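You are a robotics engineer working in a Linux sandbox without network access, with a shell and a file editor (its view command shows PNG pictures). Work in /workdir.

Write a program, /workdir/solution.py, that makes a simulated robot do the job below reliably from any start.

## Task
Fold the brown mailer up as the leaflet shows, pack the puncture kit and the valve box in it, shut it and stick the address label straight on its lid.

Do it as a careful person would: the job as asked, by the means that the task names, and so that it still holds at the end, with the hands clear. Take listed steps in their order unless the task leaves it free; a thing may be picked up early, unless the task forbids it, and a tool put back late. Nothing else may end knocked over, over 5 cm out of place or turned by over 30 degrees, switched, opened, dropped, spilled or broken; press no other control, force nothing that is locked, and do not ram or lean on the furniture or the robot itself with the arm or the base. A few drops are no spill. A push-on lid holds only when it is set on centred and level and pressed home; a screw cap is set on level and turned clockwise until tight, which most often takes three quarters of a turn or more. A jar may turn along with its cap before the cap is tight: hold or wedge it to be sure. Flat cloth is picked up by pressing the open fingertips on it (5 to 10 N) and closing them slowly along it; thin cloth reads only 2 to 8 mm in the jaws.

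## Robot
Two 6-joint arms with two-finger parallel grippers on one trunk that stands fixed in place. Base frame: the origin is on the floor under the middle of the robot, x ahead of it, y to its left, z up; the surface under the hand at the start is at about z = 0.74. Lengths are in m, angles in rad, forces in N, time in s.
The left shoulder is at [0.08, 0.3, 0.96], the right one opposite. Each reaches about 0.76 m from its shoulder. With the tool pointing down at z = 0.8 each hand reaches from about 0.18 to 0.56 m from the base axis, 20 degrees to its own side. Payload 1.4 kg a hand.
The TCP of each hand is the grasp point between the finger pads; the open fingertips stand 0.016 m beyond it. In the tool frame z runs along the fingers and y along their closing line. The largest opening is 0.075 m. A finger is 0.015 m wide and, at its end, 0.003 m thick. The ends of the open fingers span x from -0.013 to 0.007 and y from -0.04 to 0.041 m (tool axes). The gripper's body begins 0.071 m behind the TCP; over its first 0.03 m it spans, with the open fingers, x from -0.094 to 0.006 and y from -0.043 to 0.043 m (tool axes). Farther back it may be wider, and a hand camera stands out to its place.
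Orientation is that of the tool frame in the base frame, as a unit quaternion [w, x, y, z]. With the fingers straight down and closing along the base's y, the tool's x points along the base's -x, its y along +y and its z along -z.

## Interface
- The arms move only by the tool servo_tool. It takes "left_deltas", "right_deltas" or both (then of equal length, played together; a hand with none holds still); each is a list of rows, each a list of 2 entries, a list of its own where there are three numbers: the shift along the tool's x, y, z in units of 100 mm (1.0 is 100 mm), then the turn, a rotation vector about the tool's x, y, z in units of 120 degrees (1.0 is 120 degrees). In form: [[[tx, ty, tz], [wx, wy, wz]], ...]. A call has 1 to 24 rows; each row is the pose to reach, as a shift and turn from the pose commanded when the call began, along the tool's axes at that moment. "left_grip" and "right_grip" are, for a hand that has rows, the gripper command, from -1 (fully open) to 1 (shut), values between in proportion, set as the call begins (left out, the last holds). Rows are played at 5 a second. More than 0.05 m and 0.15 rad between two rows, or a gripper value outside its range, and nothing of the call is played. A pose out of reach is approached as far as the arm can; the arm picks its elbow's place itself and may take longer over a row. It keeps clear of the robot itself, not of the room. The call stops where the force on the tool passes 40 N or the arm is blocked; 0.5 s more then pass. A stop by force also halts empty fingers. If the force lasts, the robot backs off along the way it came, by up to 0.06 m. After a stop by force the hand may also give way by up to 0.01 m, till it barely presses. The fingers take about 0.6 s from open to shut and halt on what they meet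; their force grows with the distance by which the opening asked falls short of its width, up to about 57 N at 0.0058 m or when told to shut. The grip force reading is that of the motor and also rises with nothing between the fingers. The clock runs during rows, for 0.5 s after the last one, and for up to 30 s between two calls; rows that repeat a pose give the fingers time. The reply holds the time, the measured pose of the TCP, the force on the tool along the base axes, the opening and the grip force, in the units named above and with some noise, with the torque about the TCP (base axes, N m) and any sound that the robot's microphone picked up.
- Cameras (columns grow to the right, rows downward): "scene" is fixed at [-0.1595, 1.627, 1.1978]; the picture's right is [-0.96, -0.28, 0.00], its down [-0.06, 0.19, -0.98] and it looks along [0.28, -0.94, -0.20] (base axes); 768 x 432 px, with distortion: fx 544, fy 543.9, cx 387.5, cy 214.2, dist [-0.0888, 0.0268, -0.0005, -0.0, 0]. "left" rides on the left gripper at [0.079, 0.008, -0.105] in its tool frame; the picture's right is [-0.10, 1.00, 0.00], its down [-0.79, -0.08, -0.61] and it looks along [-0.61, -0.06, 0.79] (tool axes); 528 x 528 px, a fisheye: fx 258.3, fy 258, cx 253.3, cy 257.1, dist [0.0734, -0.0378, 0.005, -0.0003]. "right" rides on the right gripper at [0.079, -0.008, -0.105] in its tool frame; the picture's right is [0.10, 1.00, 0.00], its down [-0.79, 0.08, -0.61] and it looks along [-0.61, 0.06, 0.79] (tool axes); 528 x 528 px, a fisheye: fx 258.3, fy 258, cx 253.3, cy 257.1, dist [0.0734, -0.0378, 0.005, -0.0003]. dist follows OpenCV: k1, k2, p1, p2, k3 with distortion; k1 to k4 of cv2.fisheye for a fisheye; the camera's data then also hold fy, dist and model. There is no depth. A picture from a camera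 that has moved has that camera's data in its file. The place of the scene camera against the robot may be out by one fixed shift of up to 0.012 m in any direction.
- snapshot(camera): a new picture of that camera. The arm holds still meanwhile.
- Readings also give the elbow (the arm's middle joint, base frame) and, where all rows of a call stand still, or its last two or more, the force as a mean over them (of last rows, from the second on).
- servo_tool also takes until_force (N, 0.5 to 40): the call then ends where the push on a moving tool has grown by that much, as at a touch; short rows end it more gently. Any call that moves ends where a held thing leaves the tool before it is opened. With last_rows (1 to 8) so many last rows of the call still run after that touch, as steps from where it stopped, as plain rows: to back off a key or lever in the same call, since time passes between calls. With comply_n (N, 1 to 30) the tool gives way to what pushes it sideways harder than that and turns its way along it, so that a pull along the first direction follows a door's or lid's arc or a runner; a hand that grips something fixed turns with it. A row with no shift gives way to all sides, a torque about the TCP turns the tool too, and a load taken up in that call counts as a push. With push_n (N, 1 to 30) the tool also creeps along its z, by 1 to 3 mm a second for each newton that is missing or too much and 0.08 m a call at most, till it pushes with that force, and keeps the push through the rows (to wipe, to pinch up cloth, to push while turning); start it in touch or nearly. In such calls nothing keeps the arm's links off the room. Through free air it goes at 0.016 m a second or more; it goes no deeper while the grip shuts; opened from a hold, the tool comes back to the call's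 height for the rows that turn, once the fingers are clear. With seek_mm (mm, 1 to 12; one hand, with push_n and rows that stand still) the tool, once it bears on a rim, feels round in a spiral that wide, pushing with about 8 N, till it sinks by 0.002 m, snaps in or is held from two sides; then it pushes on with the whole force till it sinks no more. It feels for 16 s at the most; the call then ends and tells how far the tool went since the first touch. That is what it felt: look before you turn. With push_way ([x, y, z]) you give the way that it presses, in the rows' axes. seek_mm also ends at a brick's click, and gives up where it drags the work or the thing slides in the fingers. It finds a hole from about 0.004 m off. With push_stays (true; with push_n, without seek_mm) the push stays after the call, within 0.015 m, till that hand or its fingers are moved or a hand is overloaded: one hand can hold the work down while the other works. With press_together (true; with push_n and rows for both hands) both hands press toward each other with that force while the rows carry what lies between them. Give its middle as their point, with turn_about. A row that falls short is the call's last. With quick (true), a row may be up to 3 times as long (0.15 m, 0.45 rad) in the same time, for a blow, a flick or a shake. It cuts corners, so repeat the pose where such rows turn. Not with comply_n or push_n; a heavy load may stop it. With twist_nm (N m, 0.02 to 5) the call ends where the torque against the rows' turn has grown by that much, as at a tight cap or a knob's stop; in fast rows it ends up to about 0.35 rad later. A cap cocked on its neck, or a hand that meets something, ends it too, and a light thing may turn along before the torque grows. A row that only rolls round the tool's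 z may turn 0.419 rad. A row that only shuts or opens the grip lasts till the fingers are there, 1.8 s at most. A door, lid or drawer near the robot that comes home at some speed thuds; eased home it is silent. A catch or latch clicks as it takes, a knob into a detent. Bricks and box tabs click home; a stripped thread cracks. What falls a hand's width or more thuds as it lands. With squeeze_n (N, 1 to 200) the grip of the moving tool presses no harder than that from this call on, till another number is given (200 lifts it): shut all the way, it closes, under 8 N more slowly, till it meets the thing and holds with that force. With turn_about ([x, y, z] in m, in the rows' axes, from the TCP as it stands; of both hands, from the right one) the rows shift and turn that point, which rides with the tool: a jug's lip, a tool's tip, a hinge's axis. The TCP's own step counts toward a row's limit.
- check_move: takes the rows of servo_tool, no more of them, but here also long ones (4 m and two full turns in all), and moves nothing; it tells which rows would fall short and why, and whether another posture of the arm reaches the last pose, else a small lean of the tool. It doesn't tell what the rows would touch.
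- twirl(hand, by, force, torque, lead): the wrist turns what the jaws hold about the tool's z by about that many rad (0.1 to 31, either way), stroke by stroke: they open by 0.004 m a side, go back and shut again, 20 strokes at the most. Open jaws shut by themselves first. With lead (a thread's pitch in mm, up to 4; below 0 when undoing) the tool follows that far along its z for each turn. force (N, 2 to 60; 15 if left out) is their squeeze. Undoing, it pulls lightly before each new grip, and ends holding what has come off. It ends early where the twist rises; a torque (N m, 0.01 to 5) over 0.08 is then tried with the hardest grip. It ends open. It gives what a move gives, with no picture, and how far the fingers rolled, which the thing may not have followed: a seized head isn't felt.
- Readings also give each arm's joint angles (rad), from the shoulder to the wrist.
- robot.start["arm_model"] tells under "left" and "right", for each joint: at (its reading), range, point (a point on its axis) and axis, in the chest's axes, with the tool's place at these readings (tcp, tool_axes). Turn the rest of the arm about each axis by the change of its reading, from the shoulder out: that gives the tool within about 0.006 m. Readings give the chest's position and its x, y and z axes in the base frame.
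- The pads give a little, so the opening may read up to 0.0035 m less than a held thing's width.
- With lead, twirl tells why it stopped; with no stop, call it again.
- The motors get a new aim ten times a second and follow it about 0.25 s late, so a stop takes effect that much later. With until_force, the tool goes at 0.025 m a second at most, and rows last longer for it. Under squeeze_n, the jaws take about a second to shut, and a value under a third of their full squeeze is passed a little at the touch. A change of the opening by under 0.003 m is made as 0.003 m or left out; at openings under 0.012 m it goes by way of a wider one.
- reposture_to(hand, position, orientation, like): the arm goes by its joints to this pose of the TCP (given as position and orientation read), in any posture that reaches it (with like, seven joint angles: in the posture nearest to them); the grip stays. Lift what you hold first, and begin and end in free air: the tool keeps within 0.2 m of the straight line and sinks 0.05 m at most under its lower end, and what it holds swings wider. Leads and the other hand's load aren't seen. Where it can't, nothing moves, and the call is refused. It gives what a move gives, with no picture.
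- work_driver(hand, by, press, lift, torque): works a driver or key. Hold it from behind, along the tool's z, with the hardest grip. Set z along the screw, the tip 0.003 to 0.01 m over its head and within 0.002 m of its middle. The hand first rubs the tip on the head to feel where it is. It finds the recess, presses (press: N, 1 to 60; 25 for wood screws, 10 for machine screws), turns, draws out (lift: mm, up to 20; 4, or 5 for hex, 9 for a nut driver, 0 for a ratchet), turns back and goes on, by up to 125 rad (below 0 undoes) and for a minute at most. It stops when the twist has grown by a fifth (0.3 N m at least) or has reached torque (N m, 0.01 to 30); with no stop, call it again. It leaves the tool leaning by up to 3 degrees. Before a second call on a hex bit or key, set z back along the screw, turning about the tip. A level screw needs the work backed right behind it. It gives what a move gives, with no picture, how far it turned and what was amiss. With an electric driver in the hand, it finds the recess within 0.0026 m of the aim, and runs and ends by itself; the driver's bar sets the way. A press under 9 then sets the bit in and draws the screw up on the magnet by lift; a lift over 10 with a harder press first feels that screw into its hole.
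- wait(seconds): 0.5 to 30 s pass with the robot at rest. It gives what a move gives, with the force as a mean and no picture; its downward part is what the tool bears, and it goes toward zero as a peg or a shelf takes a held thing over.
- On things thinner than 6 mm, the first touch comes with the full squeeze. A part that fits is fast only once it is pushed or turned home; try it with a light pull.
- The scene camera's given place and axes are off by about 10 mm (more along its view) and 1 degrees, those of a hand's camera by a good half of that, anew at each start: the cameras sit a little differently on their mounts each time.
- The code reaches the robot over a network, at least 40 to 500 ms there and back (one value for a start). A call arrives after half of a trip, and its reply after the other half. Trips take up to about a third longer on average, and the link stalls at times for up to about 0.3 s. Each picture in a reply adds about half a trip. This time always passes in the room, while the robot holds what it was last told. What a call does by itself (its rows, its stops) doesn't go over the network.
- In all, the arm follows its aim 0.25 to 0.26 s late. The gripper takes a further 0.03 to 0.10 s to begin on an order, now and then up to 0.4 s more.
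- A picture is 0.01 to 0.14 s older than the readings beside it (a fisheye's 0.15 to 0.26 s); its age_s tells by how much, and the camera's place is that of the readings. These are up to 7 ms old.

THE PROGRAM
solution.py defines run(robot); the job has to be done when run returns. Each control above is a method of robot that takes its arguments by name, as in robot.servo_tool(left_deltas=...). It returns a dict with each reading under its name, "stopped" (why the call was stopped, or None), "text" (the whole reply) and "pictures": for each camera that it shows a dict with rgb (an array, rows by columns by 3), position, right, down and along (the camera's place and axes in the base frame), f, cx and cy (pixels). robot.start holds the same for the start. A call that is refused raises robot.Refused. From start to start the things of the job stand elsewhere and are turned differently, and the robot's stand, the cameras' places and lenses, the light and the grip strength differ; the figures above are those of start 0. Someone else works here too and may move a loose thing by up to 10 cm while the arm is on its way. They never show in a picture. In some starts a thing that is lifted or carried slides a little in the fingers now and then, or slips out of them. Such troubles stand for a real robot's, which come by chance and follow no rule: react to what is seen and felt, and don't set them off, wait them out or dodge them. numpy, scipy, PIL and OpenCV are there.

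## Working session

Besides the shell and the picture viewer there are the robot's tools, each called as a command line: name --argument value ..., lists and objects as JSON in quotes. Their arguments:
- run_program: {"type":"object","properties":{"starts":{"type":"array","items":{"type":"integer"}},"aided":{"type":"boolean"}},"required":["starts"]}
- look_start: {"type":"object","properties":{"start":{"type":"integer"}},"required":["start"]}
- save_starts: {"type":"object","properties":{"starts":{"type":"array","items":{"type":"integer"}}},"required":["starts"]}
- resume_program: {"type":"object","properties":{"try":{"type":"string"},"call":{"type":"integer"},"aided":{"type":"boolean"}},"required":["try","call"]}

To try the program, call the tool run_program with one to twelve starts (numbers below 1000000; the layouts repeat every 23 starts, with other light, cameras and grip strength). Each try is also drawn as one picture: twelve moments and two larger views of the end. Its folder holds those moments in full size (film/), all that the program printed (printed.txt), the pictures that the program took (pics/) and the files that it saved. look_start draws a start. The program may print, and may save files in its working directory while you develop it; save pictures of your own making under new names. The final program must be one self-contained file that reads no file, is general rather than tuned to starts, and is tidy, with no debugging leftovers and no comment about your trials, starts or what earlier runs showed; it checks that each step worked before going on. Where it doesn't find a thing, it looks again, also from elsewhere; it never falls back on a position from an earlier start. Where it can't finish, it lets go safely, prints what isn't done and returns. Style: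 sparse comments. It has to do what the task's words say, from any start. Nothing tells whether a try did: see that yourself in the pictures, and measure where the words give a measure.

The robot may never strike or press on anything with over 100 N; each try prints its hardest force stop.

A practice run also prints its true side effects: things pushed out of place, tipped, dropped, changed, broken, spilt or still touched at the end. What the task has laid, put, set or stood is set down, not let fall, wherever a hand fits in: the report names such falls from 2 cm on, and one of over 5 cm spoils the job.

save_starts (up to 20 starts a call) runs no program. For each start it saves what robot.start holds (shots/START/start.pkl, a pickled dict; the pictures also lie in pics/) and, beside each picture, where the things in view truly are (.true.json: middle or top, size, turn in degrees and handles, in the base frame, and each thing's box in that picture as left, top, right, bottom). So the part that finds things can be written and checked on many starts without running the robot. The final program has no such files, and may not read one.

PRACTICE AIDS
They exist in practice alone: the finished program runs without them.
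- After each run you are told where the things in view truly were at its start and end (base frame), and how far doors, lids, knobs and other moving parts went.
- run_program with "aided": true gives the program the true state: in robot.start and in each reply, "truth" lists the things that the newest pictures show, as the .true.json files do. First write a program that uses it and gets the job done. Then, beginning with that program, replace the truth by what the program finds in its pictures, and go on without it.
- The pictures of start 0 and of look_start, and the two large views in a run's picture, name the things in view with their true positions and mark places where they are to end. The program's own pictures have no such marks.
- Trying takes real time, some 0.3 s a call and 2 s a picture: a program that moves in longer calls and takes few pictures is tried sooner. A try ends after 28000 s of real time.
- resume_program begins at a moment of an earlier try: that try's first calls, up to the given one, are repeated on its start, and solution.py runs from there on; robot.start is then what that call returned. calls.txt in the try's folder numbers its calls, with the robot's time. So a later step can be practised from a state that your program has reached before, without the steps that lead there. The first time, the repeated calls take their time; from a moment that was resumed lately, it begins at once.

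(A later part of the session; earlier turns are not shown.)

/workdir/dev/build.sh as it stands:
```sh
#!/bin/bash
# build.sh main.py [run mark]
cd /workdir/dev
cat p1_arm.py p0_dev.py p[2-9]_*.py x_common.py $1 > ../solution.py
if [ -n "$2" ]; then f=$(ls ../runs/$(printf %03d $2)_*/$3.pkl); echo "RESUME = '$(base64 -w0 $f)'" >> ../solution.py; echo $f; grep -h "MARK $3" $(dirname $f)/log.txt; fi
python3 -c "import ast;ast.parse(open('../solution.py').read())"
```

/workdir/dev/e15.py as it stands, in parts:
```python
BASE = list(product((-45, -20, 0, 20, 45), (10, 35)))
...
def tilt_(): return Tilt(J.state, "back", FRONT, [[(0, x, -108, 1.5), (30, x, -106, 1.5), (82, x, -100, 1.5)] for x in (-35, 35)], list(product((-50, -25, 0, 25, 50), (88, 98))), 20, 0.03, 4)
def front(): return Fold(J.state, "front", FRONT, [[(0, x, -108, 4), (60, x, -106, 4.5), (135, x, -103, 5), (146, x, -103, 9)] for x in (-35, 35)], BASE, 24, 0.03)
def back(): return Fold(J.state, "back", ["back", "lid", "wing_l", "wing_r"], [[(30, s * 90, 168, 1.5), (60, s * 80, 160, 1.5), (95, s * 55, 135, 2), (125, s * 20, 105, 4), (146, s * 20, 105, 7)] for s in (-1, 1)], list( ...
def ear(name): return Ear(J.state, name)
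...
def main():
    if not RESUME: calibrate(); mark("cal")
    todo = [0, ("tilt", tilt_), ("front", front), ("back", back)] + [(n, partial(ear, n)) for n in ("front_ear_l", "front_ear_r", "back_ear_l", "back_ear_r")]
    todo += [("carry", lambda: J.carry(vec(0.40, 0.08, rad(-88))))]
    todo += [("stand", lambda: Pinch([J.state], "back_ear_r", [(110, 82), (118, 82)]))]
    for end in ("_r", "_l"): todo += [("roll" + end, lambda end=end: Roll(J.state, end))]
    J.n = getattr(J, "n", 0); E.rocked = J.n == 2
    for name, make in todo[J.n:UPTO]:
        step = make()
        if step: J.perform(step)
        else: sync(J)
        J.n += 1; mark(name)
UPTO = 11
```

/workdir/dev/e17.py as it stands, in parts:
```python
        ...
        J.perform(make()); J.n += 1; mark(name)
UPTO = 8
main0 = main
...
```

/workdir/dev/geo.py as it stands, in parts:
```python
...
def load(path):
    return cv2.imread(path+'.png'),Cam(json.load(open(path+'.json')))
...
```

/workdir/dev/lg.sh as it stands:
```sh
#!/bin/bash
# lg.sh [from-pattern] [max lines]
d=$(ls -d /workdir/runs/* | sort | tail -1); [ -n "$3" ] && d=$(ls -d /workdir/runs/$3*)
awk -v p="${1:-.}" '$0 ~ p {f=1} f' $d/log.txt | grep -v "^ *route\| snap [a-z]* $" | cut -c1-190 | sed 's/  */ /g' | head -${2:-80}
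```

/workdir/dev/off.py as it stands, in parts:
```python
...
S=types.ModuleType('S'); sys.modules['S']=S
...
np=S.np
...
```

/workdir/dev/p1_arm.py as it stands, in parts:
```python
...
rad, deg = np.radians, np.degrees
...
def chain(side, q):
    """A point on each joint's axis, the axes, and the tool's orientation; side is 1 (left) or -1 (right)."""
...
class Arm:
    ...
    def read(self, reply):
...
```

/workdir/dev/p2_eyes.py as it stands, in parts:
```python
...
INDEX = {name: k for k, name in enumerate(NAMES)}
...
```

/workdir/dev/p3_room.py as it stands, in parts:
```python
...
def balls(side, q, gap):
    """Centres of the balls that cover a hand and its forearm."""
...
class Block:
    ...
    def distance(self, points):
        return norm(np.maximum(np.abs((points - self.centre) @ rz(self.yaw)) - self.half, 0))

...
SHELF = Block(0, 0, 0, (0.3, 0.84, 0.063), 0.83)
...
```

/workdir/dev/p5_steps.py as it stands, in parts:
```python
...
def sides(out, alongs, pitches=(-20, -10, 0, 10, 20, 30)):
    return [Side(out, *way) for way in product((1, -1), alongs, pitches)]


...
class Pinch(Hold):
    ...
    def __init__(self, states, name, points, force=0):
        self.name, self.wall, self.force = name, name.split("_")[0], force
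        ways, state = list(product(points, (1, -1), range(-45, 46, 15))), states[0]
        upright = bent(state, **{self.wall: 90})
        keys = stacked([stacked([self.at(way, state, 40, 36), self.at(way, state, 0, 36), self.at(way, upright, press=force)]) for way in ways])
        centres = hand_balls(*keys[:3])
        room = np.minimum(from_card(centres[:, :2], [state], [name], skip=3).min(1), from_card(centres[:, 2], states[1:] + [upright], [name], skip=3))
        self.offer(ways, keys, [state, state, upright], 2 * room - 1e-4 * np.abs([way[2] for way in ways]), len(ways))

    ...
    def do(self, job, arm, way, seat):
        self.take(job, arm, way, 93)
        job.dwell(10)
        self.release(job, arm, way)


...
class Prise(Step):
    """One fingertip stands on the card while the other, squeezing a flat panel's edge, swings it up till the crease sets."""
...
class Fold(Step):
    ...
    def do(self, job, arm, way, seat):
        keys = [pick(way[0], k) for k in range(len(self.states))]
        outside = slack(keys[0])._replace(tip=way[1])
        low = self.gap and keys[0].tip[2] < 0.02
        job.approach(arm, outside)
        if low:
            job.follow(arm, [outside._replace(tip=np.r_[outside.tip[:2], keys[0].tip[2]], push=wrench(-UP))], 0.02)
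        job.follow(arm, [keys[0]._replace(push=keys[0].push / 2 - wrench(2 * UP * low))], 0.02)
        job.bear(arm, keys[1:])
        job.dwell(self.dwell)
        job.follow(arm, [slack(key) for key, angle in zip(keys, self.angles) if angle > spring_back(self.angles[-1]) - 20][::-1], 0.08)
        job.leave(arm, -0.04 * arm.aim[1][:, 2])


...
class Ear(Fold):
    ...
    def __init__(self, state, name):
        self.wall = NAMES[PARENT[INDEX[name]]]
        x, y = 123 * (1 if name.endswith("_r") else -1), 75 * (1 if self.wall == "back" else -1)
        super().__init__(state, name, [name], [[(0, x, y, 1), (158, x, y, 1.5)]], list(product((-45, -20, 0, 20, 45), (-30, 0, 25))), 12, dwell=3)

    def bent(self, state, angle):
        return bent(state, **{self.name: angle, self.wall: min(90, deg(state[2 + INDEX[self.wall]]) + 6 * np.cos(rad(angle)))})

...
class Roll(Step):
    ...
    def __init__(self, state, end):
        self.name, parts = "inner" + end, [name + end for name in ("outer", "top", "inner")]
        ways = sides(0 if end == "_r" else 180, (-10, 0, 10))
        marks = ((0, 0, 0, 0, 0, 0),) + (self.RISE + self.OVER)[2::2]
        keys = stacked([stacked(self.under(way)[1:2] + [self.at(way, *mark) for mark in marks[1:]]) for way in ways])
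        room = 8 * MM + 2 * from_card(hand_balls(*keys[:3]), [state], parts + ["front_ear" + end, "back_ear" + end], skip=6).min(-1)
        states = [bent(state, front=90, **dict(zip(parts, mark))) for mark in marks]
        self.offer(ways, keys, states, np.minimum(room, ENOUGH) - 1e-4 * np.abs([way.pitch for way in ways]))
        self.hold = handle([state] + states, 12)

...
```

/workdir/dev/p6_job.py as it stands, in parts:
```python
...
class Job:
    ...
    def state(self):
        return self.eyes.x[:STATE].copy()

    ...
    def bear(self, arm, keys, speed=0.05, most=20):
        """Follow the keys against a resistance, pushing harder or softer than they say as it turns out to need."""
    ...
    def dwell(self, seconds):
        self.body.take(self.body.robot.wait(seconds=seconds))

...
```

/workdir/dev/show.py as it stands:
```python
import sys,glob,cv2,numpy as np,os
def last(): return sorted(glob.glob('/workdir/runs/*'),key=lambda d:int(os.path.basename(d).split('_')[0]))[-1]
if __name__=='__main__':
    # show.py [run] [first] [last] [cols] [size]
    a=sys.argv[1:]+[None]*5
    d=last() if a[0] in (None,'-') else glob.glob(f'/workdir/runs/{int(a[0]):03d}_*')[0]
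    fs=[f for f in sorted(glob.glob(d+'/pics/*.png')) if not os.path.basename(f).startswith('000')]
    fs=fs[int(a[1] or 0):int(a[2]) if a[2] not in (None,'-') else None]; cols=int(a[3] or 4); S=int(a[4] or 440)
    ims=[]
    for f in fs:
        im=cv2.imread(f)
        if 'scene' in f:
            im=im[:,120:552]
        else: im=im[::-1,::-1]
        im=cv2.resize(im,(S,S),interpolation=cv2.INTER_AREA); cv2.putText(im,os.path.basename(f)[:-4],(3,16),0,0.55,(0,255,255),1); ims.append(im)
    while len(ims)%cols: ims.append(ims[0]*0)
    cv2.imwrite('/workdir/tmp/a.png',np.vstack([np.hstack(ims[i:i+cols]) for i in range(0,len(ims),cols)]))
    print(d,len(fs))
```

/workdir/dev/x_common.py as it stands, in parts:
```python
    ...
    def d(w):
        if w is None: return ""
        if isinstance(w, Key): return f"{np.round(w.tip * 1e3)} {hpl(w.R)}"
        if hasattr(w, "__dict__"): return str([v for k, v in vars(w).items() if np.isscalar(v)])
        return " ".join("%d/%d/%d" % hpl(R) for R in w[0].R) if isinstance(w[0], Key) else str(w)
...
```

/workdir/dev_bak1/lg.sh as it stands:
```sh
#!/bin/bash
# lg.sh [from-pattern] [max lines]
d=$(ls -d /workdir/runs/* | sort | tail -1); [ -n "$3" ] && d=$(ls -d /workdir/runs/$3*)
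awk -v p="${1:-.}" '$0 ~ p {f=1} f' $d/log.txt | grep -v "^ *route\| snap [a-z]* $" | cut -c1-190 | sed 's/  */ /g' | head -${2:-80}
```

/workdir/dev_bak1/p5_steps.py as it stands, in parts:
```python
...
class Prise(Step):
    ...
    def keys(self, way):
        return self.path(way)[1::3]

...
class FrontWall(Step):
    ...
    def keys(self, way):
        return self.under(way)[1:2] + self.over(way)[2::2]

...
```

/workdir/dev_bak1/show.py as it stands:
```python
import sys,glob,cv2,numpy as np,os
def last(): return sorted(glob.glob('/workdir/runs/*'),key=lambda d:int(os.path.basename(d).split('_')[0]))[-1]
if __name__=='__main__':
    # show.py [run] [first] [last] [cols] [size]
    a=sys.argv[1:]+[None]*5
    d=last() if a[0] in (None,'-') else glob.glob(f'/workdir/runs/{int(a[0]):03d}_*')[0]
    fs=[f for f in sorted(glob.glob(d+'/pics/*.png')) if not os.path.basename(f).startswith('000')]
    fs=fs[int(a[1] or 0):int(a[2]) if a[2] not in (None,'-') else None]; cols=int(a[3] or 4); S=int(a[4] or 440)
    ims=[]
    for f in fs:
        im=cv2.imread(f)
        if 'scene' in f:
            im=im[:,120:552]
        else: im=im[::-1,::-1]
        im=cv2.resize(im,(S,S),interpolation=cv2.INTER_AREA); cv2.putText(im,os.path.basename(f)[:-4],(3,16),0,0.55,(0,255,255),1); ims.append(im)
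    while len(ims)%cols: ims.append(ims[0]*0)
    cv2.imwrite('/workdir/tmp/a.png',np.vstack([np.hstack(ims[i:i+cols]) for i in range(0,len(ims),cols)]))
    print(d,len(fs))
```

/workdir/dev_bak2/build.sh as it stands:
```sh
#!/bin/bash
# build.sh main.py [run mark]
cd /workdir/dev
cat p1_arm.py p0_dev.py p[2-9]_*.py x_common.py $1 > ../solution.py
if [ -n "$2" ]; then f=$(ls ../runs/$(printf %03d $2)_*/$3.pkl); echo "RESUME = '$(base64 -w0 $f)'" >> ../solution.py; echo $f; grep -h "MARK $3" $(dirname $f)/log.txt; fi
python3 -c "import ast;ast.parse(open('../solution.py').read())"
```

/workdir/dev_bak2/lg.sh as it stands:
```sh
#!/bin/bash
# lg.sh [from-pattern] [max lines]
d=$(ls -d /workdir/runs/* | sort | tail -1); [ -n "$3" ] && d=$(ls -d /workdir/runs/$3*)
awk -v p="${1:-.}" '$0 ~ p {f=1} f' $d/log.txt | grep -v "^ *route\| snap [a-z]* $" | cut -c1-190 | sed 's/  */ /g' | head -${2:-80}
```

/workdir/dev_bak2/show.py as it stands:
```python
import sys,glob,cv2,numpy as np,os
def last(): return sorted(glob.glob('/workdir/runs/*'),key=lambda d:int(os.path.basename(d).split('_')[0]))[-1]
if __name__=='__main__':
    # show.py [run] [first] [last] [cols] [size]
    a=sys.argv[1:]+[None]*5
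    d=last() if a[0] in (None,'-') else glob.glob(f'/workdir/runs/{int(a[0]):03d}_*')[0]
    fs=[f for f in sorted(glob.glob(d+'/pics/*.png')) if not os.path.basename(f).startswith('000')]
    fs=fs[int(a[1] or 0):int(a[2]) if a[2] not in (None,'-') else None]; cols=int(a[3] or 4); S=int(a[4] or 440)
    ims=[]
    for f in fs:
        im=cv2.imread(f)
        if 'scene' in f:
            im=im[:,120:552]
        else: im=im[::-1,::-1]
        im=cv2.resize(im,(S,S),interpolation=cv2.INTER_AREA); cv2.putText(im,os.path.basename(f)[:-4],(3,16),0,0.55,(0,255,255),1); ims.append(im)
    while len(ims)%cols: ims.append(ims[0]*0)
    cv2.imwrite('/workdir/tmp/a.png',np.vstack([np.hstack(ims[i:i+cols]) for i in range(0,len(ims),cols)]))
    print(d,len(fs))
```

```bash
cd /workdir/dev && ./lg.sh . 70 | cut -c1-200; python3 show.py - 0 - 4 440
```

```text
PLAN back_ear_r 17.8 left ((110, 82), 1, -45) seat 
231 l [79.1 56.4 70.4] e [ 0.1 -0.2 1.6] F [-3. -2. -0.] g 35.5/0 
 fit 83 off [-8.1 2.8] 1.7 {}
233 l [78.9 55.9 70. ] e [-0. -0.8 1.1] F [-3. -2. -1.] g 35.5/0 
234 l [79.8 42. 32.6] e [1. 0.5 0.8] F [0. 1. 1.] g 35.5/0 
235 l [78.9 41.9 31.4] e [ 0.2 0.4 -0.4] F [-0. 1. 2.] g 2.6/19 mailer=(406, 73, 741, -88, 0) back_ear_r=91
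236 l [79.3 31.1 20.2] e [ 0.6 0.6 -0.2] F [ 1. -0. 6.] g 2.6/19 back_ear_r=92 back=92
238 l [78. 29.9 19. ] e [-0.7 -0.6 -1.4] F [-0. 0. 3.] g 2.6/19 
239 l [78.1 29.6 19. ] e [-0.6 -0.9 -1.4] F [-0. 1. 0.] g 39.6/0 back=80
240 l [79.3 27.8 63. ] e [ 0.5 -0.3 -2.4] F [-0. 1. -2.] g 39.6/0 
 SYNC {'front': 73, 'back': 80, 'front_ear_r': 96, 'back_ear_r': 92, 'front_ear_l': 95, 'back_ear_l': 91}
MARK stand 241
PLAN inner_r 23.0 right [1, 0, 20] seat ((0, -88), 1, -45)
242 l [ 0.9 -81.5 63. ] e [ 0.9 -0.5 -2.1] F [-1. -3. 1.] g 35.5/0 
 fit 88 off [-7.9 3.3] 0.7 {}
244 l [ 0.4 -80.1 63.4] e [ 0.4 0.8 -1.7] F [-0. -2. 1.] g 35.5/0 
245 l [ 0. -69.4 26.7] e [ 0. -0.2 -0.2] F [ 0. -2. 2.] g 35.5/0 
246 l [ 1. -67.4 27.6] e [1. 1.8 0.8] F [-0. -1. -0.] g 2.6/26 mailer=(407, 74, 742, -88, 0) back=79
247 l [ 2.8 -59.7 29.5] e [2.8 2.2 1.5] F [-0. -2. 3.] g 2.6/26 front=89
248 r [216.5 5.4 13.7] e [ 1.2 -0.3 0. ] F [1. 1. 2.] g 0.0/41 mailer=(406, 74, 742, -88, 0)
 fit 145 off [-6.8 5. ] 0.8 {}
250 r [215.5 8.3 13.2] e [ 0.3 2.7 -0.4] F [ 0. -2. 0.] g 0.0/42 
251 r [215.5 5.2 12.1] e [ 0.2 -0.4 -1.5] F [-1. 1. -1.] g 0.0/42 
252 r [210.5 3.9 3.1] e [-0.8 -1.7 0.5] F [ 0. -0. 2.] g 0.0/41 
253 l [ 0.7 -62.4 50.5] e [ 0.7 -0.1 -1.5] F [-1. -1. -1.] g 2.6/26 mailer=(404, 77, 754, -88, 10) front=79 outer_r=1 back=77
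254 r [192.9 2.9 2.8] e [ 3.6 -2.7 0.2] F [ 5. -2. 5.] g 0.0/42 mailer=(404, 79, 754, -88, 10)
255 l [ 3.1 -61.2 31.1] e [3.1 1. 3.1] F [-2. 0. 15.] g 2.6/26 mailer=(405, 81, 742, -88, 0) front=89 inner_r=2 top_r=2 outer_r=3 back=76
256 r [190.6 4.8 9.4] e [-1.8 -0.8 0. ] F [0. 1. 0.] g 0.0/42 top_r=3 outer_r=6
257 r [180.6 3.9 40.7] e [ 0.2 -1.8 0.8] F [ 2. 0. -1.] g 0.0/42 inner_r=9 top_r=10 outer_r=16
258 r [157.9 4.8 69.8] e [-3.1 -0.8 3.4] F [ 2. -0. -3.] g 10.0/0 mailer=(405, 81, 742, -87, 0) outer_r=38
259 r [140.6 5.2 80.5] e [-3.6 -0.4 0.7] F [ 2. -0. -1.] g 30.0/0 inner_r=7 top_r=8 outer_r=57
260 r [121.2 4.2 84.4] e [-1.6 -1.4 -0.1] F [ 2. -2. -0.] g 49.6/0 top_r=7 outer_r=74
261 r [92.3 1.5 78.6] e [-1.3 -4.2 -1.2] F [ 3. -2. 1.] g 65.9/0 inner_r=9 top_r=11 outer_r=91
262 r [73.2 3.8 69.4] e [-3.3 -1.9 -0.5] F [ 3. -2. 3.] g 68.8/0 top_r=36 inner_r=14 back_ear_r=94
263 r [67. 4.6 62.1] e [-3.2 -1. 0.5] F [ 2. -2. 4.] g 65.9/1 top_r=60 inner_r=13 back_ear_r=99 back=77
264 r [65. 4.9 52.4] e [-0.7 -0.8 2.9] F [ 2. -2. 4.] g 57.7/1 mailer=(405, 81, 741, -87, 0) top_r=57 inner_r=43 back_ear_r=98
265 r [65.2 6.2 40.8] e [-1.8 0.6 3.9] F [ 0. -2. 5.] g 47.0/1 top_r=46 inner_r=82 outer_r=90 back_ear_r=93
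266 r [64.1 7.8 37.4] e [-7.3 2.2 10.6] F [ 0. -3. 5.] g 34.0/1 w[0.4 1.9 0.3] inner_r=92 outer_r=88 back_ear_r=89 back=78
267 r [68.7 6.1 35.9] e [-6.8 0.5 14.5] F [ 1. -2. 6.] g 22.6/26 w[-0.1 1.6 0.1] top_r=42 inner_r=110 outer_r=89 front_ear_r=94
268 r [71.7 5.9 36.4] e [-8.2 0.3 17.2] F [-1. -1. 8.] g 15.9/43 w[0.1 1.6 0.1] top_r=45 inner_r=117 outer_r=90 front_ear_r=91 back_ear_r=90 back=80
269 snap scene top_r=46
271 r [73.9 5.8 35.8] e [-6. 0.1 16.6] F [-2. 1. 6.] g 10.4/16 top_r=52 inner_r=122 front_ear_r=90 back=82
272 r [71.7 7.2 35.7] e [-8.3 1.5 14.7] F [-1. -0. 2.] g 24.1/1 w[0.6 1.9 0.2] mailer=(405, 81, 742, -87, 0) top_r=46 inner_r=110 outer_r=89 back_ear_r=89
273 r [78.4 2.6 69.2] e [-1.6 -3. -1.8] F [ 1. -0. -1.] g 23.7/0 inner_r=72 top_r=33 outer_r=68 back_ear_r=88 back=80
 SYNC {'front': 88, 'back': 80, 'front_ear_r': 90, 'back_ear_r': 88, 'outer_r': 68, 'top_r': 33, 'inner_r': 72, 'front_ear_l': 94, 'back_ear_l': 91}
275 r [ 410.8 -156.9 230.3] e [-1.5 0.5 0.3] F [-0. 2. 1.] g 24.1/0 inner_r=66 outer_r=51 top_r=30
276 l [ 1.5 -61.7 27.7] e [ 1.5 0.6 -0.3] F [ 0. 2. -2.] g 2.6/26 mailer=(403, 80, 742, -87, 0) front=88
277 l [ 0.1 -64.1 26.5] e [ 0.1 -1.8 -1.5] F [ 0. 2. -0.] g 39.6/0 mailer=(403, 80, 741, -87, 0) front=85
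278 l [ 0.5 -63.2 72. ] e [ 0.5 0.3 -1. ] F [-1. 0. -2.] g 39.6/0 
MARK roll_r 278
/workdir/runs/045_start13 8
```

```bash
cd /workdir/dev && python3 - <<'EOF'
p=open('p5_steps.py').read()
p=p.replace("job.bear(arm, keys[1:])","job.bear(arm, keys[1:] + keys[-1:])")
p=p.replace("[[(0, x, y, 1), (158, x, y, 1.5)]]","[[(0, x, y, 1), (80, x, 1.05 * y, 1.3), (150, x, y, 1.5)]]")
p=p.replace("self.wall: min(90, deg(state[2 + INDEX[self.wall]]) + 6 * np.cos(rad(angle)))","self.wall: deg(state[2 + INDEX[self.wall]]) - 6 * np.sin(rad(min(angle, 90)))")
p=p.replace("ways = sides(0 if end == \"_r\" else 180, (-10, 0, 10))","ways = sides(0 if end == \"_r\" else 180, (-15, -5, 5), range(-30, 41, 10))")
p=p.replace("range(-45, 46, 15))), states[0]","(-55, -45, -30, -15, 0, 15, 30, 45, 55))), states[0]")
p=p.replace("        job.dwell(10)\n","        job.dwell(2)\n")
open('p5_steps.py','w').write(p)
p=open('e15.py').read()
p=p.replace("(135, x, -103, 5), (146, x, -103, 9)] for x in (-35, 35)], BASE, 24, 0.03)","(138, x, -103, 5)] for x in (-35, 35)], BASE, 24, 0.03, 4)")
p=p.replace("(-40, -15))), 14)","(-40, -15))), 14, dwell=25)")
p=p.replace("UPTO = 11","UPTO = 8")
p=p.replace('''    todo = [0, ''','''    todo = [("prised", lambda: Prise(J.state, "front", -90, 61.5, 55, (-35, 35), 36)), ''')
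open('e15.py','w').write(p)
EOF
grep -n "Prise(" e1[0-7].py | cut -c1-200; ./build.sh e15.py
```

```text
e13.py:2:    J.perform(Prise("front", -90, 61.5, 55, (-60, -35, 35, 60))); mark("prised")
e13.py:4:    J.perform(Prise("tuck", 90, 236.2, 47.6, (-35, 0, 35), 35)); mark("tuck")
e14.py:3:    todo = [("prised", lambda: Prise("front", -90, 61.5, 55, (-60, -35, 35, 60), 28)), ("front", FrontWall),
e14.py:4:            ("notch", lambda: Prise("back", 90, 61.5, 53.5, (-86, 86), 60)), ("back", BackWall)]
e14.py:7:        todo += [("side" + e, lambda e=e, out=out: Prise("top" + e, out, 141.7, 56.9, (0,), 42)), ("roll" + e, lambda e=e: Roll(e))]
e15.py:7:def prise(end): return Prise(J.state, "top" + end, 0 if end == "_r" else 180, 141.7, 56.9, (0,), 42)
e15.py:10:    todo = [("prised", lambda: Prise(J.state, "front", -90, 61.5, 55, (-35, 35), 36)), ("tilt", tilt_), ("front", front), ("back", back)] + [(n, partial(ear, n)) for n in ("front_ear_l", "fr
e17.py:7:def prise(end): return Prise(J.state, "top" + end, 0 if end == "_r" else 180, 141.7, 56.9, (0,), 42)
```

```bash
cd /workdir/dev && sed -i 's/55, (-35, 35), 36))/55, (-60, -35, 35, 60), 28))/' e15.py && ./build.sh e15.py && mkdir -p old && mv e[1-9].py e1[0-4].py e1[67].py an?.py base0.py old_wall_pinch.py old/ && ls
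```

```text
build.sh
e15.py
fitarm.py
fitcol.py
geo.py
lay.py
lg.sh
meas.py
off.py
old
p0_dev.py
p1_arm.py
p2_eyes.py
p3_room.py
p4_plan.py
p5_steps.py
p6_job.py
show.py
vis0.py
x_common.py
```

run_program --starts '[13]' --aided true

```text
start 13: the program crashed; ended at 276 s after 117 calls; force stops 0; side effects: spares box is still touched; picture: runs/046_start13/film.png
truly, at the start (base frame, m): brown mailer middle [0.39, -0.017, 0.741], turned -42.0 degrees; puncture kit middle [0.247, 0.293, 0.748], turned 168.0 degrees; brown mailer inside top [0.393, -0.014, 0.743], turned -42.0 degrees; valve box middle [0.396, 0.38, 0.748], turned 95.0 degrees; address label middle [0.316, -0.325, 0.815], turned -114.0 degrees; brown mailer front wall middle [0.331, -0.083, 0.741], turned to 0.0 degrees (shut 90.0, open 0.0); brown mailer right front ear middle [0.412, -0.154, 0.741], turned to -0.0 degrees (shut 90.0, open 0.0); brown mailer left front ear middle [0.252, -0.012, 0.741], turned to -0.0 degrees (shut 90.0, open 0.0); brown mailer left back ear middle [0.368, 0.12, 0.741], turned to 0.0 degrees (shut 90.0, open 0.0); brown mailer left lid wing middle [0.44, 0.177, 0.741], turned to 0.0 degrees (shut 90.0, open 0.0); brown mailer left inner wall middle [0.261, 0.097, 0.741], turned to 0.0 degrees (shut 90.0, open 0.0); brown mailer right outer wall middle [0.473, -0.091, 0.741], turned to 0.0 degrees (shut 90.0, open 0.0); brown mailer left wall top middle [0.284, 0.077, 0.741], turned to 0.0 degrees (shut 90.0, open 0.0); brown mailer left outer wall middle [0.307, 0.057, 0.741], turned to 0.0 degrees (shut 90.0, open 0.0); brown mailer right wall top middle [0.496, -0.111, 0.741], turned to 0.0 degrees (shut 90.0, open 0.0); label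 feeder middle [0.34, -0.335, 0.777], turned -114.0 degrees
truly, at the end (base frame, m): brown mailer middle [0.386, -0.02, 0.741], turned -41.0 degrees; puncture kit middle [0.247, 0.293, 0.748], turned 168.0 degrees; brown mailer inside top [0.388, -0.017, 0.743], turned -41.0 degrees; valve box middle [0.396, 0.38, 0.748], turned 95.0 degrees; address label middle [0.316, -0.325, 0.815], turned -114.0 degrees; brown mailer left front ear middle [0.262, 0.001, 0.767], turned to -0.5 degrees (shut 90.0, open 0.0); brown mailer right outer wall middle [0.469, -0.093, 0.742], turned to 0.0 degrees (shut 90.0, open 0.0); brown mailer right front ear middle [0.423, -0.14, 0.767], turned to -0.5 degrees (shut 90.0, open 0.0); brown mailer front wall middle [0.343, -0.07, 0.768], turned to 81.2 degrees (shut 90.0, open 0.0); brown mailer right wall top middle [0.493, -0.113, 0.742], turned to 0.1 degrees (shut 90.0, open 0.0); brown mailer back wall middle [0.428, 0.028, 0.769], turned to 84.8 degrees (shut 90.0, open 0.0); brown mailer right back ear middle [0.51, -0.04, 0.767], turned to -6.3 degrees (shut 90.0, open 0.0); brown mailer left outer wall middle [0.302, 0.053, 0.742], turned to 0.0 degrees (shut 90.0, open 0.0); brown mailer left wall top middle [0.279, 0.073, 0.742], turned to -0.0 degrees (shut 90.0, open 0.0); brown mailer right inner wall middle [0.515, -0.133, 0.742], turned to -0.0 degrees (shut 90.0, open 0.0); brown mailer left inner wall middle [0.256, 0.093, 0.742], turned to -0.0 degrees (shut 90.0, open 0.0)
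truly, parts that move: brown mailer front wall turns from 90 (shut) to 0 (open) degrees: 0 at the start, 0 to 138.9 on the way, 81.2 at the end; brown mailer right front ear turns from 90 (shut) to 0 (open) degrees: -0 at the start, -8.8 to -0 on the way, -0.5 at the end; brown mailer left front ear turns from 90 (shut) to 0 (open) degrees: -0 at the start, -8.8 to -0 on the way, -0.5 at the end; brown mailer left back ear turns from 90 (shut) to 0 (open) degrees: 0 at the start, -18 to 0.1 on the way, -6.3 at the end; brown mailer left lid wing turns from 90 (shut) to 0 (open) degrees: 0 at the start, 0 to 1 on the way, 1 at the end; brown mailer left inner wall turns from 90 (shut) to 0 (open) degrees: 0 at the start, 0 to 0 on the way, -0 at the end; brown mailer right outer wall turns from 90 (shut) to 0 (open) degrees: 0 at the start, 0 to 0.9 on the way, 0 at the end; brown mailer left wall top turns from 90 (shut) to 0 (open) degrees: 0 at the start, 0 to 0 on the way, -0 at the end
mark cal 18
mark prised 34
mark tilt 61
mark front 86
mark back 110
Traceback (most recent call last):
  File "solution.py", line 1609, in run
    try: main()
         ~~~~^^
  File "solution.py", line 1627, in main
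    if step: J.perform(step)
             ~~~~~~~~~^^^^^^
  File "solution.py", line 1530, in perform
    step.do(self, *plan[1:])
    ~~~~~~~^^^^^^^^^^^^^^^^^
  File "solution.py", line 1330, in do
    job.approach(arm, outside)
    ~~~~~~~~~~~~^^^^^^^^^^^^^^
  File "solution.py", line 1444, in approach
    self.room.go(arm, *placed(key, self.state), key.gap)
    ~~~~~~~~~~~~^^^^^^^^^^^^^^^^^^^^^^^^^^^^^^^^^^^^^^^^
  File "solution.py", line 854, in go
    self.body.play({arm: list(zip(*forward(arm.side, way)))}, speed, {arm: 1 - 2 * gap / WIDE})
    ~~~~~~~~~~~~~~^^^^^^^^^^^^^^^^^^^^^^^^^^^^^^^^^^^^^^^^^^^^^^^^^^^^^^^^^^^^^^^^^^^^^^^^^^^^^
  File "solution.py", line 291, in play
    return self.send(commands, **options)
           ~~~~~~~~~^^^^^^^^^^^^^^^^^^^^^
  File "solution.py", line 306, in send
    raise Snag(self.reply["stopped"] or "out of reach")
<run_path>.Snag: out of reach
```

```bash
cd /workdir/dev && ./lg.sh PLAN 400 | grep "PLAN\|SYNC\|!!\|MARK" | cut -c1-170; ./lg.sh "PLAN back 1\|PLAN back 2" 400 | grep -A40 "MARK front [0-9]" | cut -c1-150
```

```text
PLAN front 24.9 right [-1, 35, 0] seat 
 SYNC {'front': 8}
MARK prised 34
PLAN back 24.2 right 0/-20/30 0/-20/30 0/-20/30 0/-20/30 0/-20/30 0/-20/30 0/-20/30 0/-20/30 seat [-44. 99. 5.] (0, 20, -15)
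 SYNC {'front': 10, 'back': 29}
MARK tilt 61
PLAN front 24.6 right 0/-20/30 0/-20/30 0/-20/30 0/-20/30 0/-20/30 0/-20/30 0/-20/30 0/-20/30 seat [-39. 36. 5.] (0, 20, -15)
 SYNC {'front': 81, 'back': 32}
MARK front 86
PLAN back 9.8 left 60/-20/-45 60/-20/-45 60/-20/-45 60/-20/-45 60/-20/-45 60/-20/-45 60/-20/-45 60/-20/-45 seat [119. -11. 4.] (60, 20, 45)
 SYNC {'front': 80, 'back': 85, 'back_ear_r': -6, 'back_ear_l': -6}
MARK back 110
PLAN front_ear_l 10.2 left -60/-20/0 -60/-20/0 -60/-20/0 -30/0/0 -30/0/0 -30/0/0 0/0/-15 0/0/-15 seat [45. 0. 3.] (60, 0, 45)
 !! None ["left hand out of reach, approached as far as the arm can: row 10 (row 10: the arm would meet the robot's body; short by 0.005 m and 0.035 rad)"]
MARK front 86
PLAN back 9.8 left 60/-20/-45 60/-20/-45 60/-20/-45 60/-20/-45 60/-20/-45 60/-20/-45 60/-20/-45 60/-20/-45 seat [119. -11. 4.] (60, 20, 45)
87 l [-315.3 200. 232.6] e [1.2 0.8 2.6] F [ 0. 0. -0.] g 0.0/44 
88 r [118.7 -9.8 16.2] e [-0.4 1.1 1.8] F [-1. -1. 0.] g 0.0/43 
 fit 64 off [-5.5 3.7] 1.8 {}
90 r [119.3 -8.9 16.9] e [0.2 1.9 2.5] F [-2. -2. 1.] g 0.0/43 
91 r [118.8 -10.9 13.6] e [-0.3 -0.1 -0.9] F [-3. -3. 2.] g 0.0/43 
92 r [117. -6.2 9.4] e [-2.1 4.6 5. ] F [-1. 0. 15.] g 0.0/43 w[2.1 1.9 0.9] 
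93 l [-95.6 183.8 27.8] e [-1.4 0.8 0.7] F [-0. 0. -0.] g 0.0/44 
 fit 88 off [-7.6 4.8] 1.5 {}
95 l [-94.1 183.9 29.3] e [0.1 0.8 2.2] F [-3. -2. 1.] g 0.0/44 
96 l [-91.3 168.8 30.8] e [-2. -0.4 1.6] F [-2. -1. -0.] g 0.0/44 back=34
97 l [-86.6 140. 66.5] e [-2.7 -3.1 1.5] F [ 0. 3. -0.] g 0.0/44 lid=1 back=50
 bear 1.5
98 l [-77.1 110.4 82.9] e [-0.3 1. -1.3] F [ 0. 3. -1.] g 0.0/45 mailer=(387, -19, 742, -42, 1) wing_l=1 outer_r=1 lid=2 back=64
 bear 0.8
99 l [-64.3 83.1 81. ] e [ 0.8 1.3 -1.9] F [ 1. 2. -1.] g 0.0/44 mailer=(387, -19, 743, -42, 1) back=80
 bear 1.4
100 l [-55.4 58. 69. ] e [-2.9 -0.8 -4.1] F [-0. 2. 0.] g 0.0/44 mailer=(386, -20, 741, -41, 0) outer_r=0 back=98
 bear 2.1
101 l [-34.7 42.3 53.3] e [-1.2 -1.7 -0.7] F [-2. 1. 2.] g 0.0/45 back=115
 bear 2.9
102 l [-30.8 27.7 38.6] e [-10.8 -9.4 0.8] F [-4. 0. 3.] g 0.0/44 w[-1.9 2.3 -0.8] back=135 back_ear_r=-1 back_ear_l=-1
 bear 3.9
103 l [-29.9 24.1 36.4] e [-9.9 -3.5 7.4] F [-3. 5. 6.] g 0.0/44 w[-3. 2.1 -0. ] back=139 back_ear_r=-6 back_ear_l=-5
 bear 4.5
104 l [-29.4 22.4 35.2] e [-9.4 -5.1 6.2] F [-1. 6. 6.] g 0.0/44 w[-2.8 1.9 -0.1] back=141 back_ear_r=-10 back_ear_l=-10
 bear 5.6
106 l [-76.4 108.8 84.2] e [ 0.3 -0.6 -0. ] F [-3. -2. 0.] g 0.0/45 mailer=(386, -20, 742, -41, 0) back_ear_r=-6 back_ear_l=-6 lid=1 back=85
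107 l [-92.7 133.2 111.3] e [ 0.2 -1.3 0.6] F [-1. -2. -2.] g 0.0/44 
 SYNC {'front': 80, 'back': 85, 'back_ear_r': -6, 'back_ear_l': -6}
109 l [-314.4 204.4 231.1] e [-1.5 -1.7 1.1] F [2. 1. 0.] g 0.0/45 
110 r [124.5 -25.1 22.8] e [-6.2 1.8 -1.3] F [ 2. 2. -2.] g 0.0/44 w[0.4 1.3 0.6] 
MARK back 110
PLAN front_ear_l 10.2 left -60/-20/0 -60/-20/0 -60/-20/0 -30/0/0 -30/0/0 -30/0/0 0/0/-15 0/0/-15 seat [45. 0. 3.] (60, 0, 45)
111 r [42.9 -0.2 14.1] e [-2.1 -0.2 1.1] F [ 0. -0. 0.] g 0.0/44 
 fit 151 off [-5.3 3.9] 1.1 {}
113 r [45. 2.5 12.9] e [ 0. 2.5 -0.1] F [-2. -2. 1.] g 0.0/43 
114 r [45.9 0.9 11.8] e [ 0.9 0.9 -1.2] F [ 2. 2. -1.] g 0.0/43 
115 r [43. 1.3 7.9] e [-2. 1.3 4.9] F [-0. -1. 13.] g 0.0/43 w[0.7 1.5 0.1] mailer=(386, -20, 741, -41, 0)
116 l [-154.8 -41.2 161.1] e [-33.9 46. 138.4] F [1. 1. 0.] g 0.0/44 w[-26.7 -35.1 42.3] awk: warning: escape sequence `\|' treated as plain `|'
```

```bash
cd /workdir/dev && tail -5 ../runs/046_start13/log.txt | cut -c1-200; tail -3 ../runs/046_start13/calls.txt | cut -c1-300; cat fitcol.py | head -60; cat old/e16.py | head -40
```

```text
115 r [43.   1.3  7.9] e [-2.   1.3  4.9] F [-0. -1. 13.] g 0.0/43 w[0.7 1.5 0.1] mailer=(386, -20, 741, -41, 0)
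   route [0, 20, 1] cost 0.73 tight [127.2   6.1]
116 l [-154.8  -41.2  161.1] e [-33.9  46.  138.4] F [1. 1. 0.] g 0.0/44 w[-26.7 -35.1  42.3] 
117 l [-119.4  -89.    48.6] e [ 1.6 -1.9 25.9] F [-2.  1.  0.] g 0.0/44 w[-3.7 -5.7  5.7] 
   !! None ["left hand out of reach, approached as far as the arm can: row 10 (row 10: the arm would meet the robot's body; short by 0.005 m and 0.035 rad)"]
115 269.2 s servo_tool
116 273.2 s servo_tool
117 275.8 s servo_tool
exec(open('p1_arm.py').read())
import pickle,re
np.set_printoptions(precision=1,suppress=True,linewidth=200)
D=pickle.load(open('../runs/016_start6/probe.pkl','rb'))
def parts(side,tip,R,gap):
    q=inverse(side,tip,R); pts,ax=joint_axes(side,q)
    out={}
    def T(l): a=np.array(l,float); return np.c_[tip+a[:,:3]@R.T*MM,a[:,3]*MM]
    f=[]
    for s in (1,-1):
        for x,y,z,r in ((0,2,-4,4),(0,3,-15,6),(-10,3,-22,6),(-2,6,-32,8),(-20,5,-36,7),(-4,10,-50,10),(-22,9,-52,9),(-40,6,-50,8),(-6,13,-72,13),(-30,13,-72,13),(-55,10,-70,11),(-72,8,-72,9),(-87,6,-76,7)):
            f.append((x,s*(gap/2+y),z,r))
    out['finger']=T(f)
    out['body']=T([(x,y,-102,15) for x in (-79,-56,-32,-9) for y in (-28,0,28)])
    out['cyl']=T([(-44,0,z,29) for z in (-135,-160,-185)])
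    out['cam']=T([(91,side*8,-135,17),(60,side*8,-137,8),(30,side*8,-139,8),(0,side*8,-141,8)])
    w=pts[4]; A=-side*ax[4]
    out['motor']=np.array([[*(w+A*d),0.033] for d in (0.045,0.062)])
    out['j4']=np.array([[*pts[3],0.036],[*(pts[3]+w)/2,0.034]])
    out['fore']=np.array([[*(pts[3]+(pts[2]-pts[3])*t),0.035] for t in np.linspace(.1,1,10)])
    return out
def dist(a,b): return (norm(a[:,None,:3]-b[None,:,:3])-a[:,None,3]-b[None,:,3]).min()
def shelf(a):
    d=np.maximum(np.abs(a[:,:3]-[0,0,0.8615])-[0.15,0.42,0.0315],0); return (norm(d)-a[:,3]).min()
res={}
for grip,mode,p0,p1,RL,pR,RR,r in D:
    t=r['text']; gap=0 if grip>0 else 75
    m=re.match(r"left hand would fall short: row 3 \(row 3: (.*?); short by ([\d.]+) m and ([\d.]+)",t)
    if 'every row' in t: p=p1; why='free'
    elif m and 'right hand' not in t: p=p1+unit(p0-p1)*float(m.group(2)); why=m.group(1)[-10:]
    else: continue
    a=parts(1,p,RL,gap); b=parts(-1,pR,RR,gap)
    if mode==0: d,k=min((shelf(a[k]),k) for k in a)
    else: d,k=min((dist(a[k],b[l]),'-'.join(sorted((k,l)))) for k in a for l in b)
    res.setdefault((why,k,grip),[]).append(d*1e3)
for k in sorted(res): print(k,np.sort(res[k]).round().astype(int)[:14 if k[0]!='free' else 5])
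print()
allp={}
for grip,mode,p0,p1,RL,pR,RR,r in D:
    t=r['text']; gap=0 if grip>0 else 75
    m=re.match(r"left hand would fall short: row 3 \(row 3: (.*?); short by ([\d.]+) m and ([\d.]+)",t)
    if 'every row' in t: p=p1; why='free'
    elif m and 'right hand' not in t: p=p1+unit(p0-p1)*float(m.group(2)); why='stop'
    else: continue
    a=parts(1,p,RL,gap); b=parts(-1,pR,RR,gap)
    if mode==0:
        for k in a: allp.setdefault(('shelf',k,why),[]).append(shelf(a[k])*1e3)
    else:
        for k in a:
            for l in b: allp.setdefault((*sorted((k,l)),why),[]).append(dist(a[k],b[l])*1e3)
for k in sorted(allp):
    v=np.sort(allp[k]).round().astype(int)
    if v[0]<50: print(k,v[:12])
def main():
    L,R=B.left,B.right
    rng=np.random.default_rng(2); out=[]
    B.play({L:[(vec(0.27,0.34,0.95),DOWN)],R:[(vec(0.27,-0.34,0.95),DOWN)]},grips={L:1,R:1})
    t=np.linspace(0,1,41)
    def sample(arm):
        while True:
            Rt=rz(rng.uniform(0,6.3))@TILTS[rng.integers(len(TILTS))]; p=vec(rng.uniform(.2,.52),arm.side*rng.uniform(-.2,.12),rng.uniform(.76,.92))
            if not arm.reaches(p,Rt,0.12): continue
            p0,R0=arm.command; w=rotvec(R0.T@Rt)
            ps,Rs=p0+t[:,None]*(p-p0),np.array([R0@rot(k*w) for k in t])
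            q=inverse(arm.side,ps,Rs)
            c=balls(arm.side,q,0.0)
            if leeway(q).min()>0.1 and (SHELF.distance(c)-RADII).min()>0.025: return ps,Rs,c,q
    def full(side,q,c):
        pts=chain(side,q)[0]; return np.concatenate([c,pts[...,2,None,:]+(pts[...,1,None,:]-pts[...,2,None,:])*np.linspace(0,1,7)[1:,None]],-2)
    pad=np.r_[RADII+KEEP_OFF,[0.05]*6]; link=np.r_[LINK,[True]*6]
    Ls=[sample(L) for _ in range(300)]; Rs=[sample(R) for _ in range(300)]
    quota={}
    while len(out)<600:
        a,b=Ls[rng.integers(300)],Rs[rng.integers(300)]
        if apart(b[2],a[2][0]).min()<0.08: continue
        d=norm(full(1,a[3],a[2])[:,:,None]-full(-1,b[3][-1],b[2][-1]))-pad[:,None]-pad
        m=d.min((1,2)); end=np.argmax(m<-0.02) if (m<-0.02).any() else 40
        if m[end]>0.03 or end<22: continue
        k=np.argmax(m<0.035); i,j=np.unravel_index(d[k].argmin(),d[k].shape)
        kind=(np.searchsorted([42,45,47,49,55],i,"right"),np.searchsorted([42,45,47,49,55],j,"right"))
        if quota.get(kind,0)>=40+len(out)//8: continue
        quota[kind]=quota.get(kind,0)+1
        idx=np.arange(end-21,end+1)
        r=B.robot.check_move(left_deltas=L.rows([L.command]+[(a[0][k],a[1][k]) for k in idx]),right_deltas=R.rows([(b[0][-1],b[1][-1])]*23))
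        out.append((a[3][idx],b[3][-1],r['text']))
    log(quota)
    pickle.dump(out,open('probe.pkl','wb'))
```

```bash
cd /workdir/dev && cat > ../tmp/t2.py <<'EOF'
exec(open('/workdir/dev/off.py').read())
R=pickle.load(open(glob.glob('/workdir/runs/046_*/rec.pkl')[0],'rb'))
for r in R[-3:]:
    for q in (r[2],r[3]):
        c=S.balls(1,q,0.0); d=S.SHELF.distance(c)-S.RADII; i=np.argsort(d)[:3]
        print(r[0],r[1],np.round(q,2).tolist(),i,np.round(d[i]*1e3),np.round(c[i[0]]*1e3), 'elbow',np.round(S.chain(1,q)[0][2]*1e3))
print(len(S.RADII),S.FINGERS)
EOF
python3 ../tmp/t2.py
```

```text
115 right [0.31, 1.18, 1.29, 0.74, 0.91, 0.0] [56 55 54] [105. 145. 182.] [ 195.  256. 1010.] elbow [ 312.  218. 1059.]
115 right [0.31, 1.11, 1.26, 0.8, 0.8, 0.04] [56 55 54] [112. 153. 190.] [ 192.  257. 1018.] elbow [ 304.  221. 1077.]
116 left [0.99, -0.09, 2.18, 0.57, 1.56, -0.1] [41 16 14] [70. 76. 77.] [166. 160. 983.] elbow [  58.  303. 1223.]
116 left [0.99, -0.09, 2.17, 0.59, 1.56, -0.1] [41 16 14] [73. 79. 80.] [168. 160. 986.] elbow [  58.  303. 1223.]
117 left [1.24, 0.96, 1.35, 1.09, 1.73, -0.61] [26 29 32] [ 6. 12. 19.] [ 172. -116.  834.] elbow [ 137.   77. 1112.]
117 left [1.22, 0.8, 1.47, 1.01, 1.7, -0.53] [26 29 32] [14. 18. 23.] [ 180. -114.  872.] elbow [ 133.  103. 1144.]
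57 26
```

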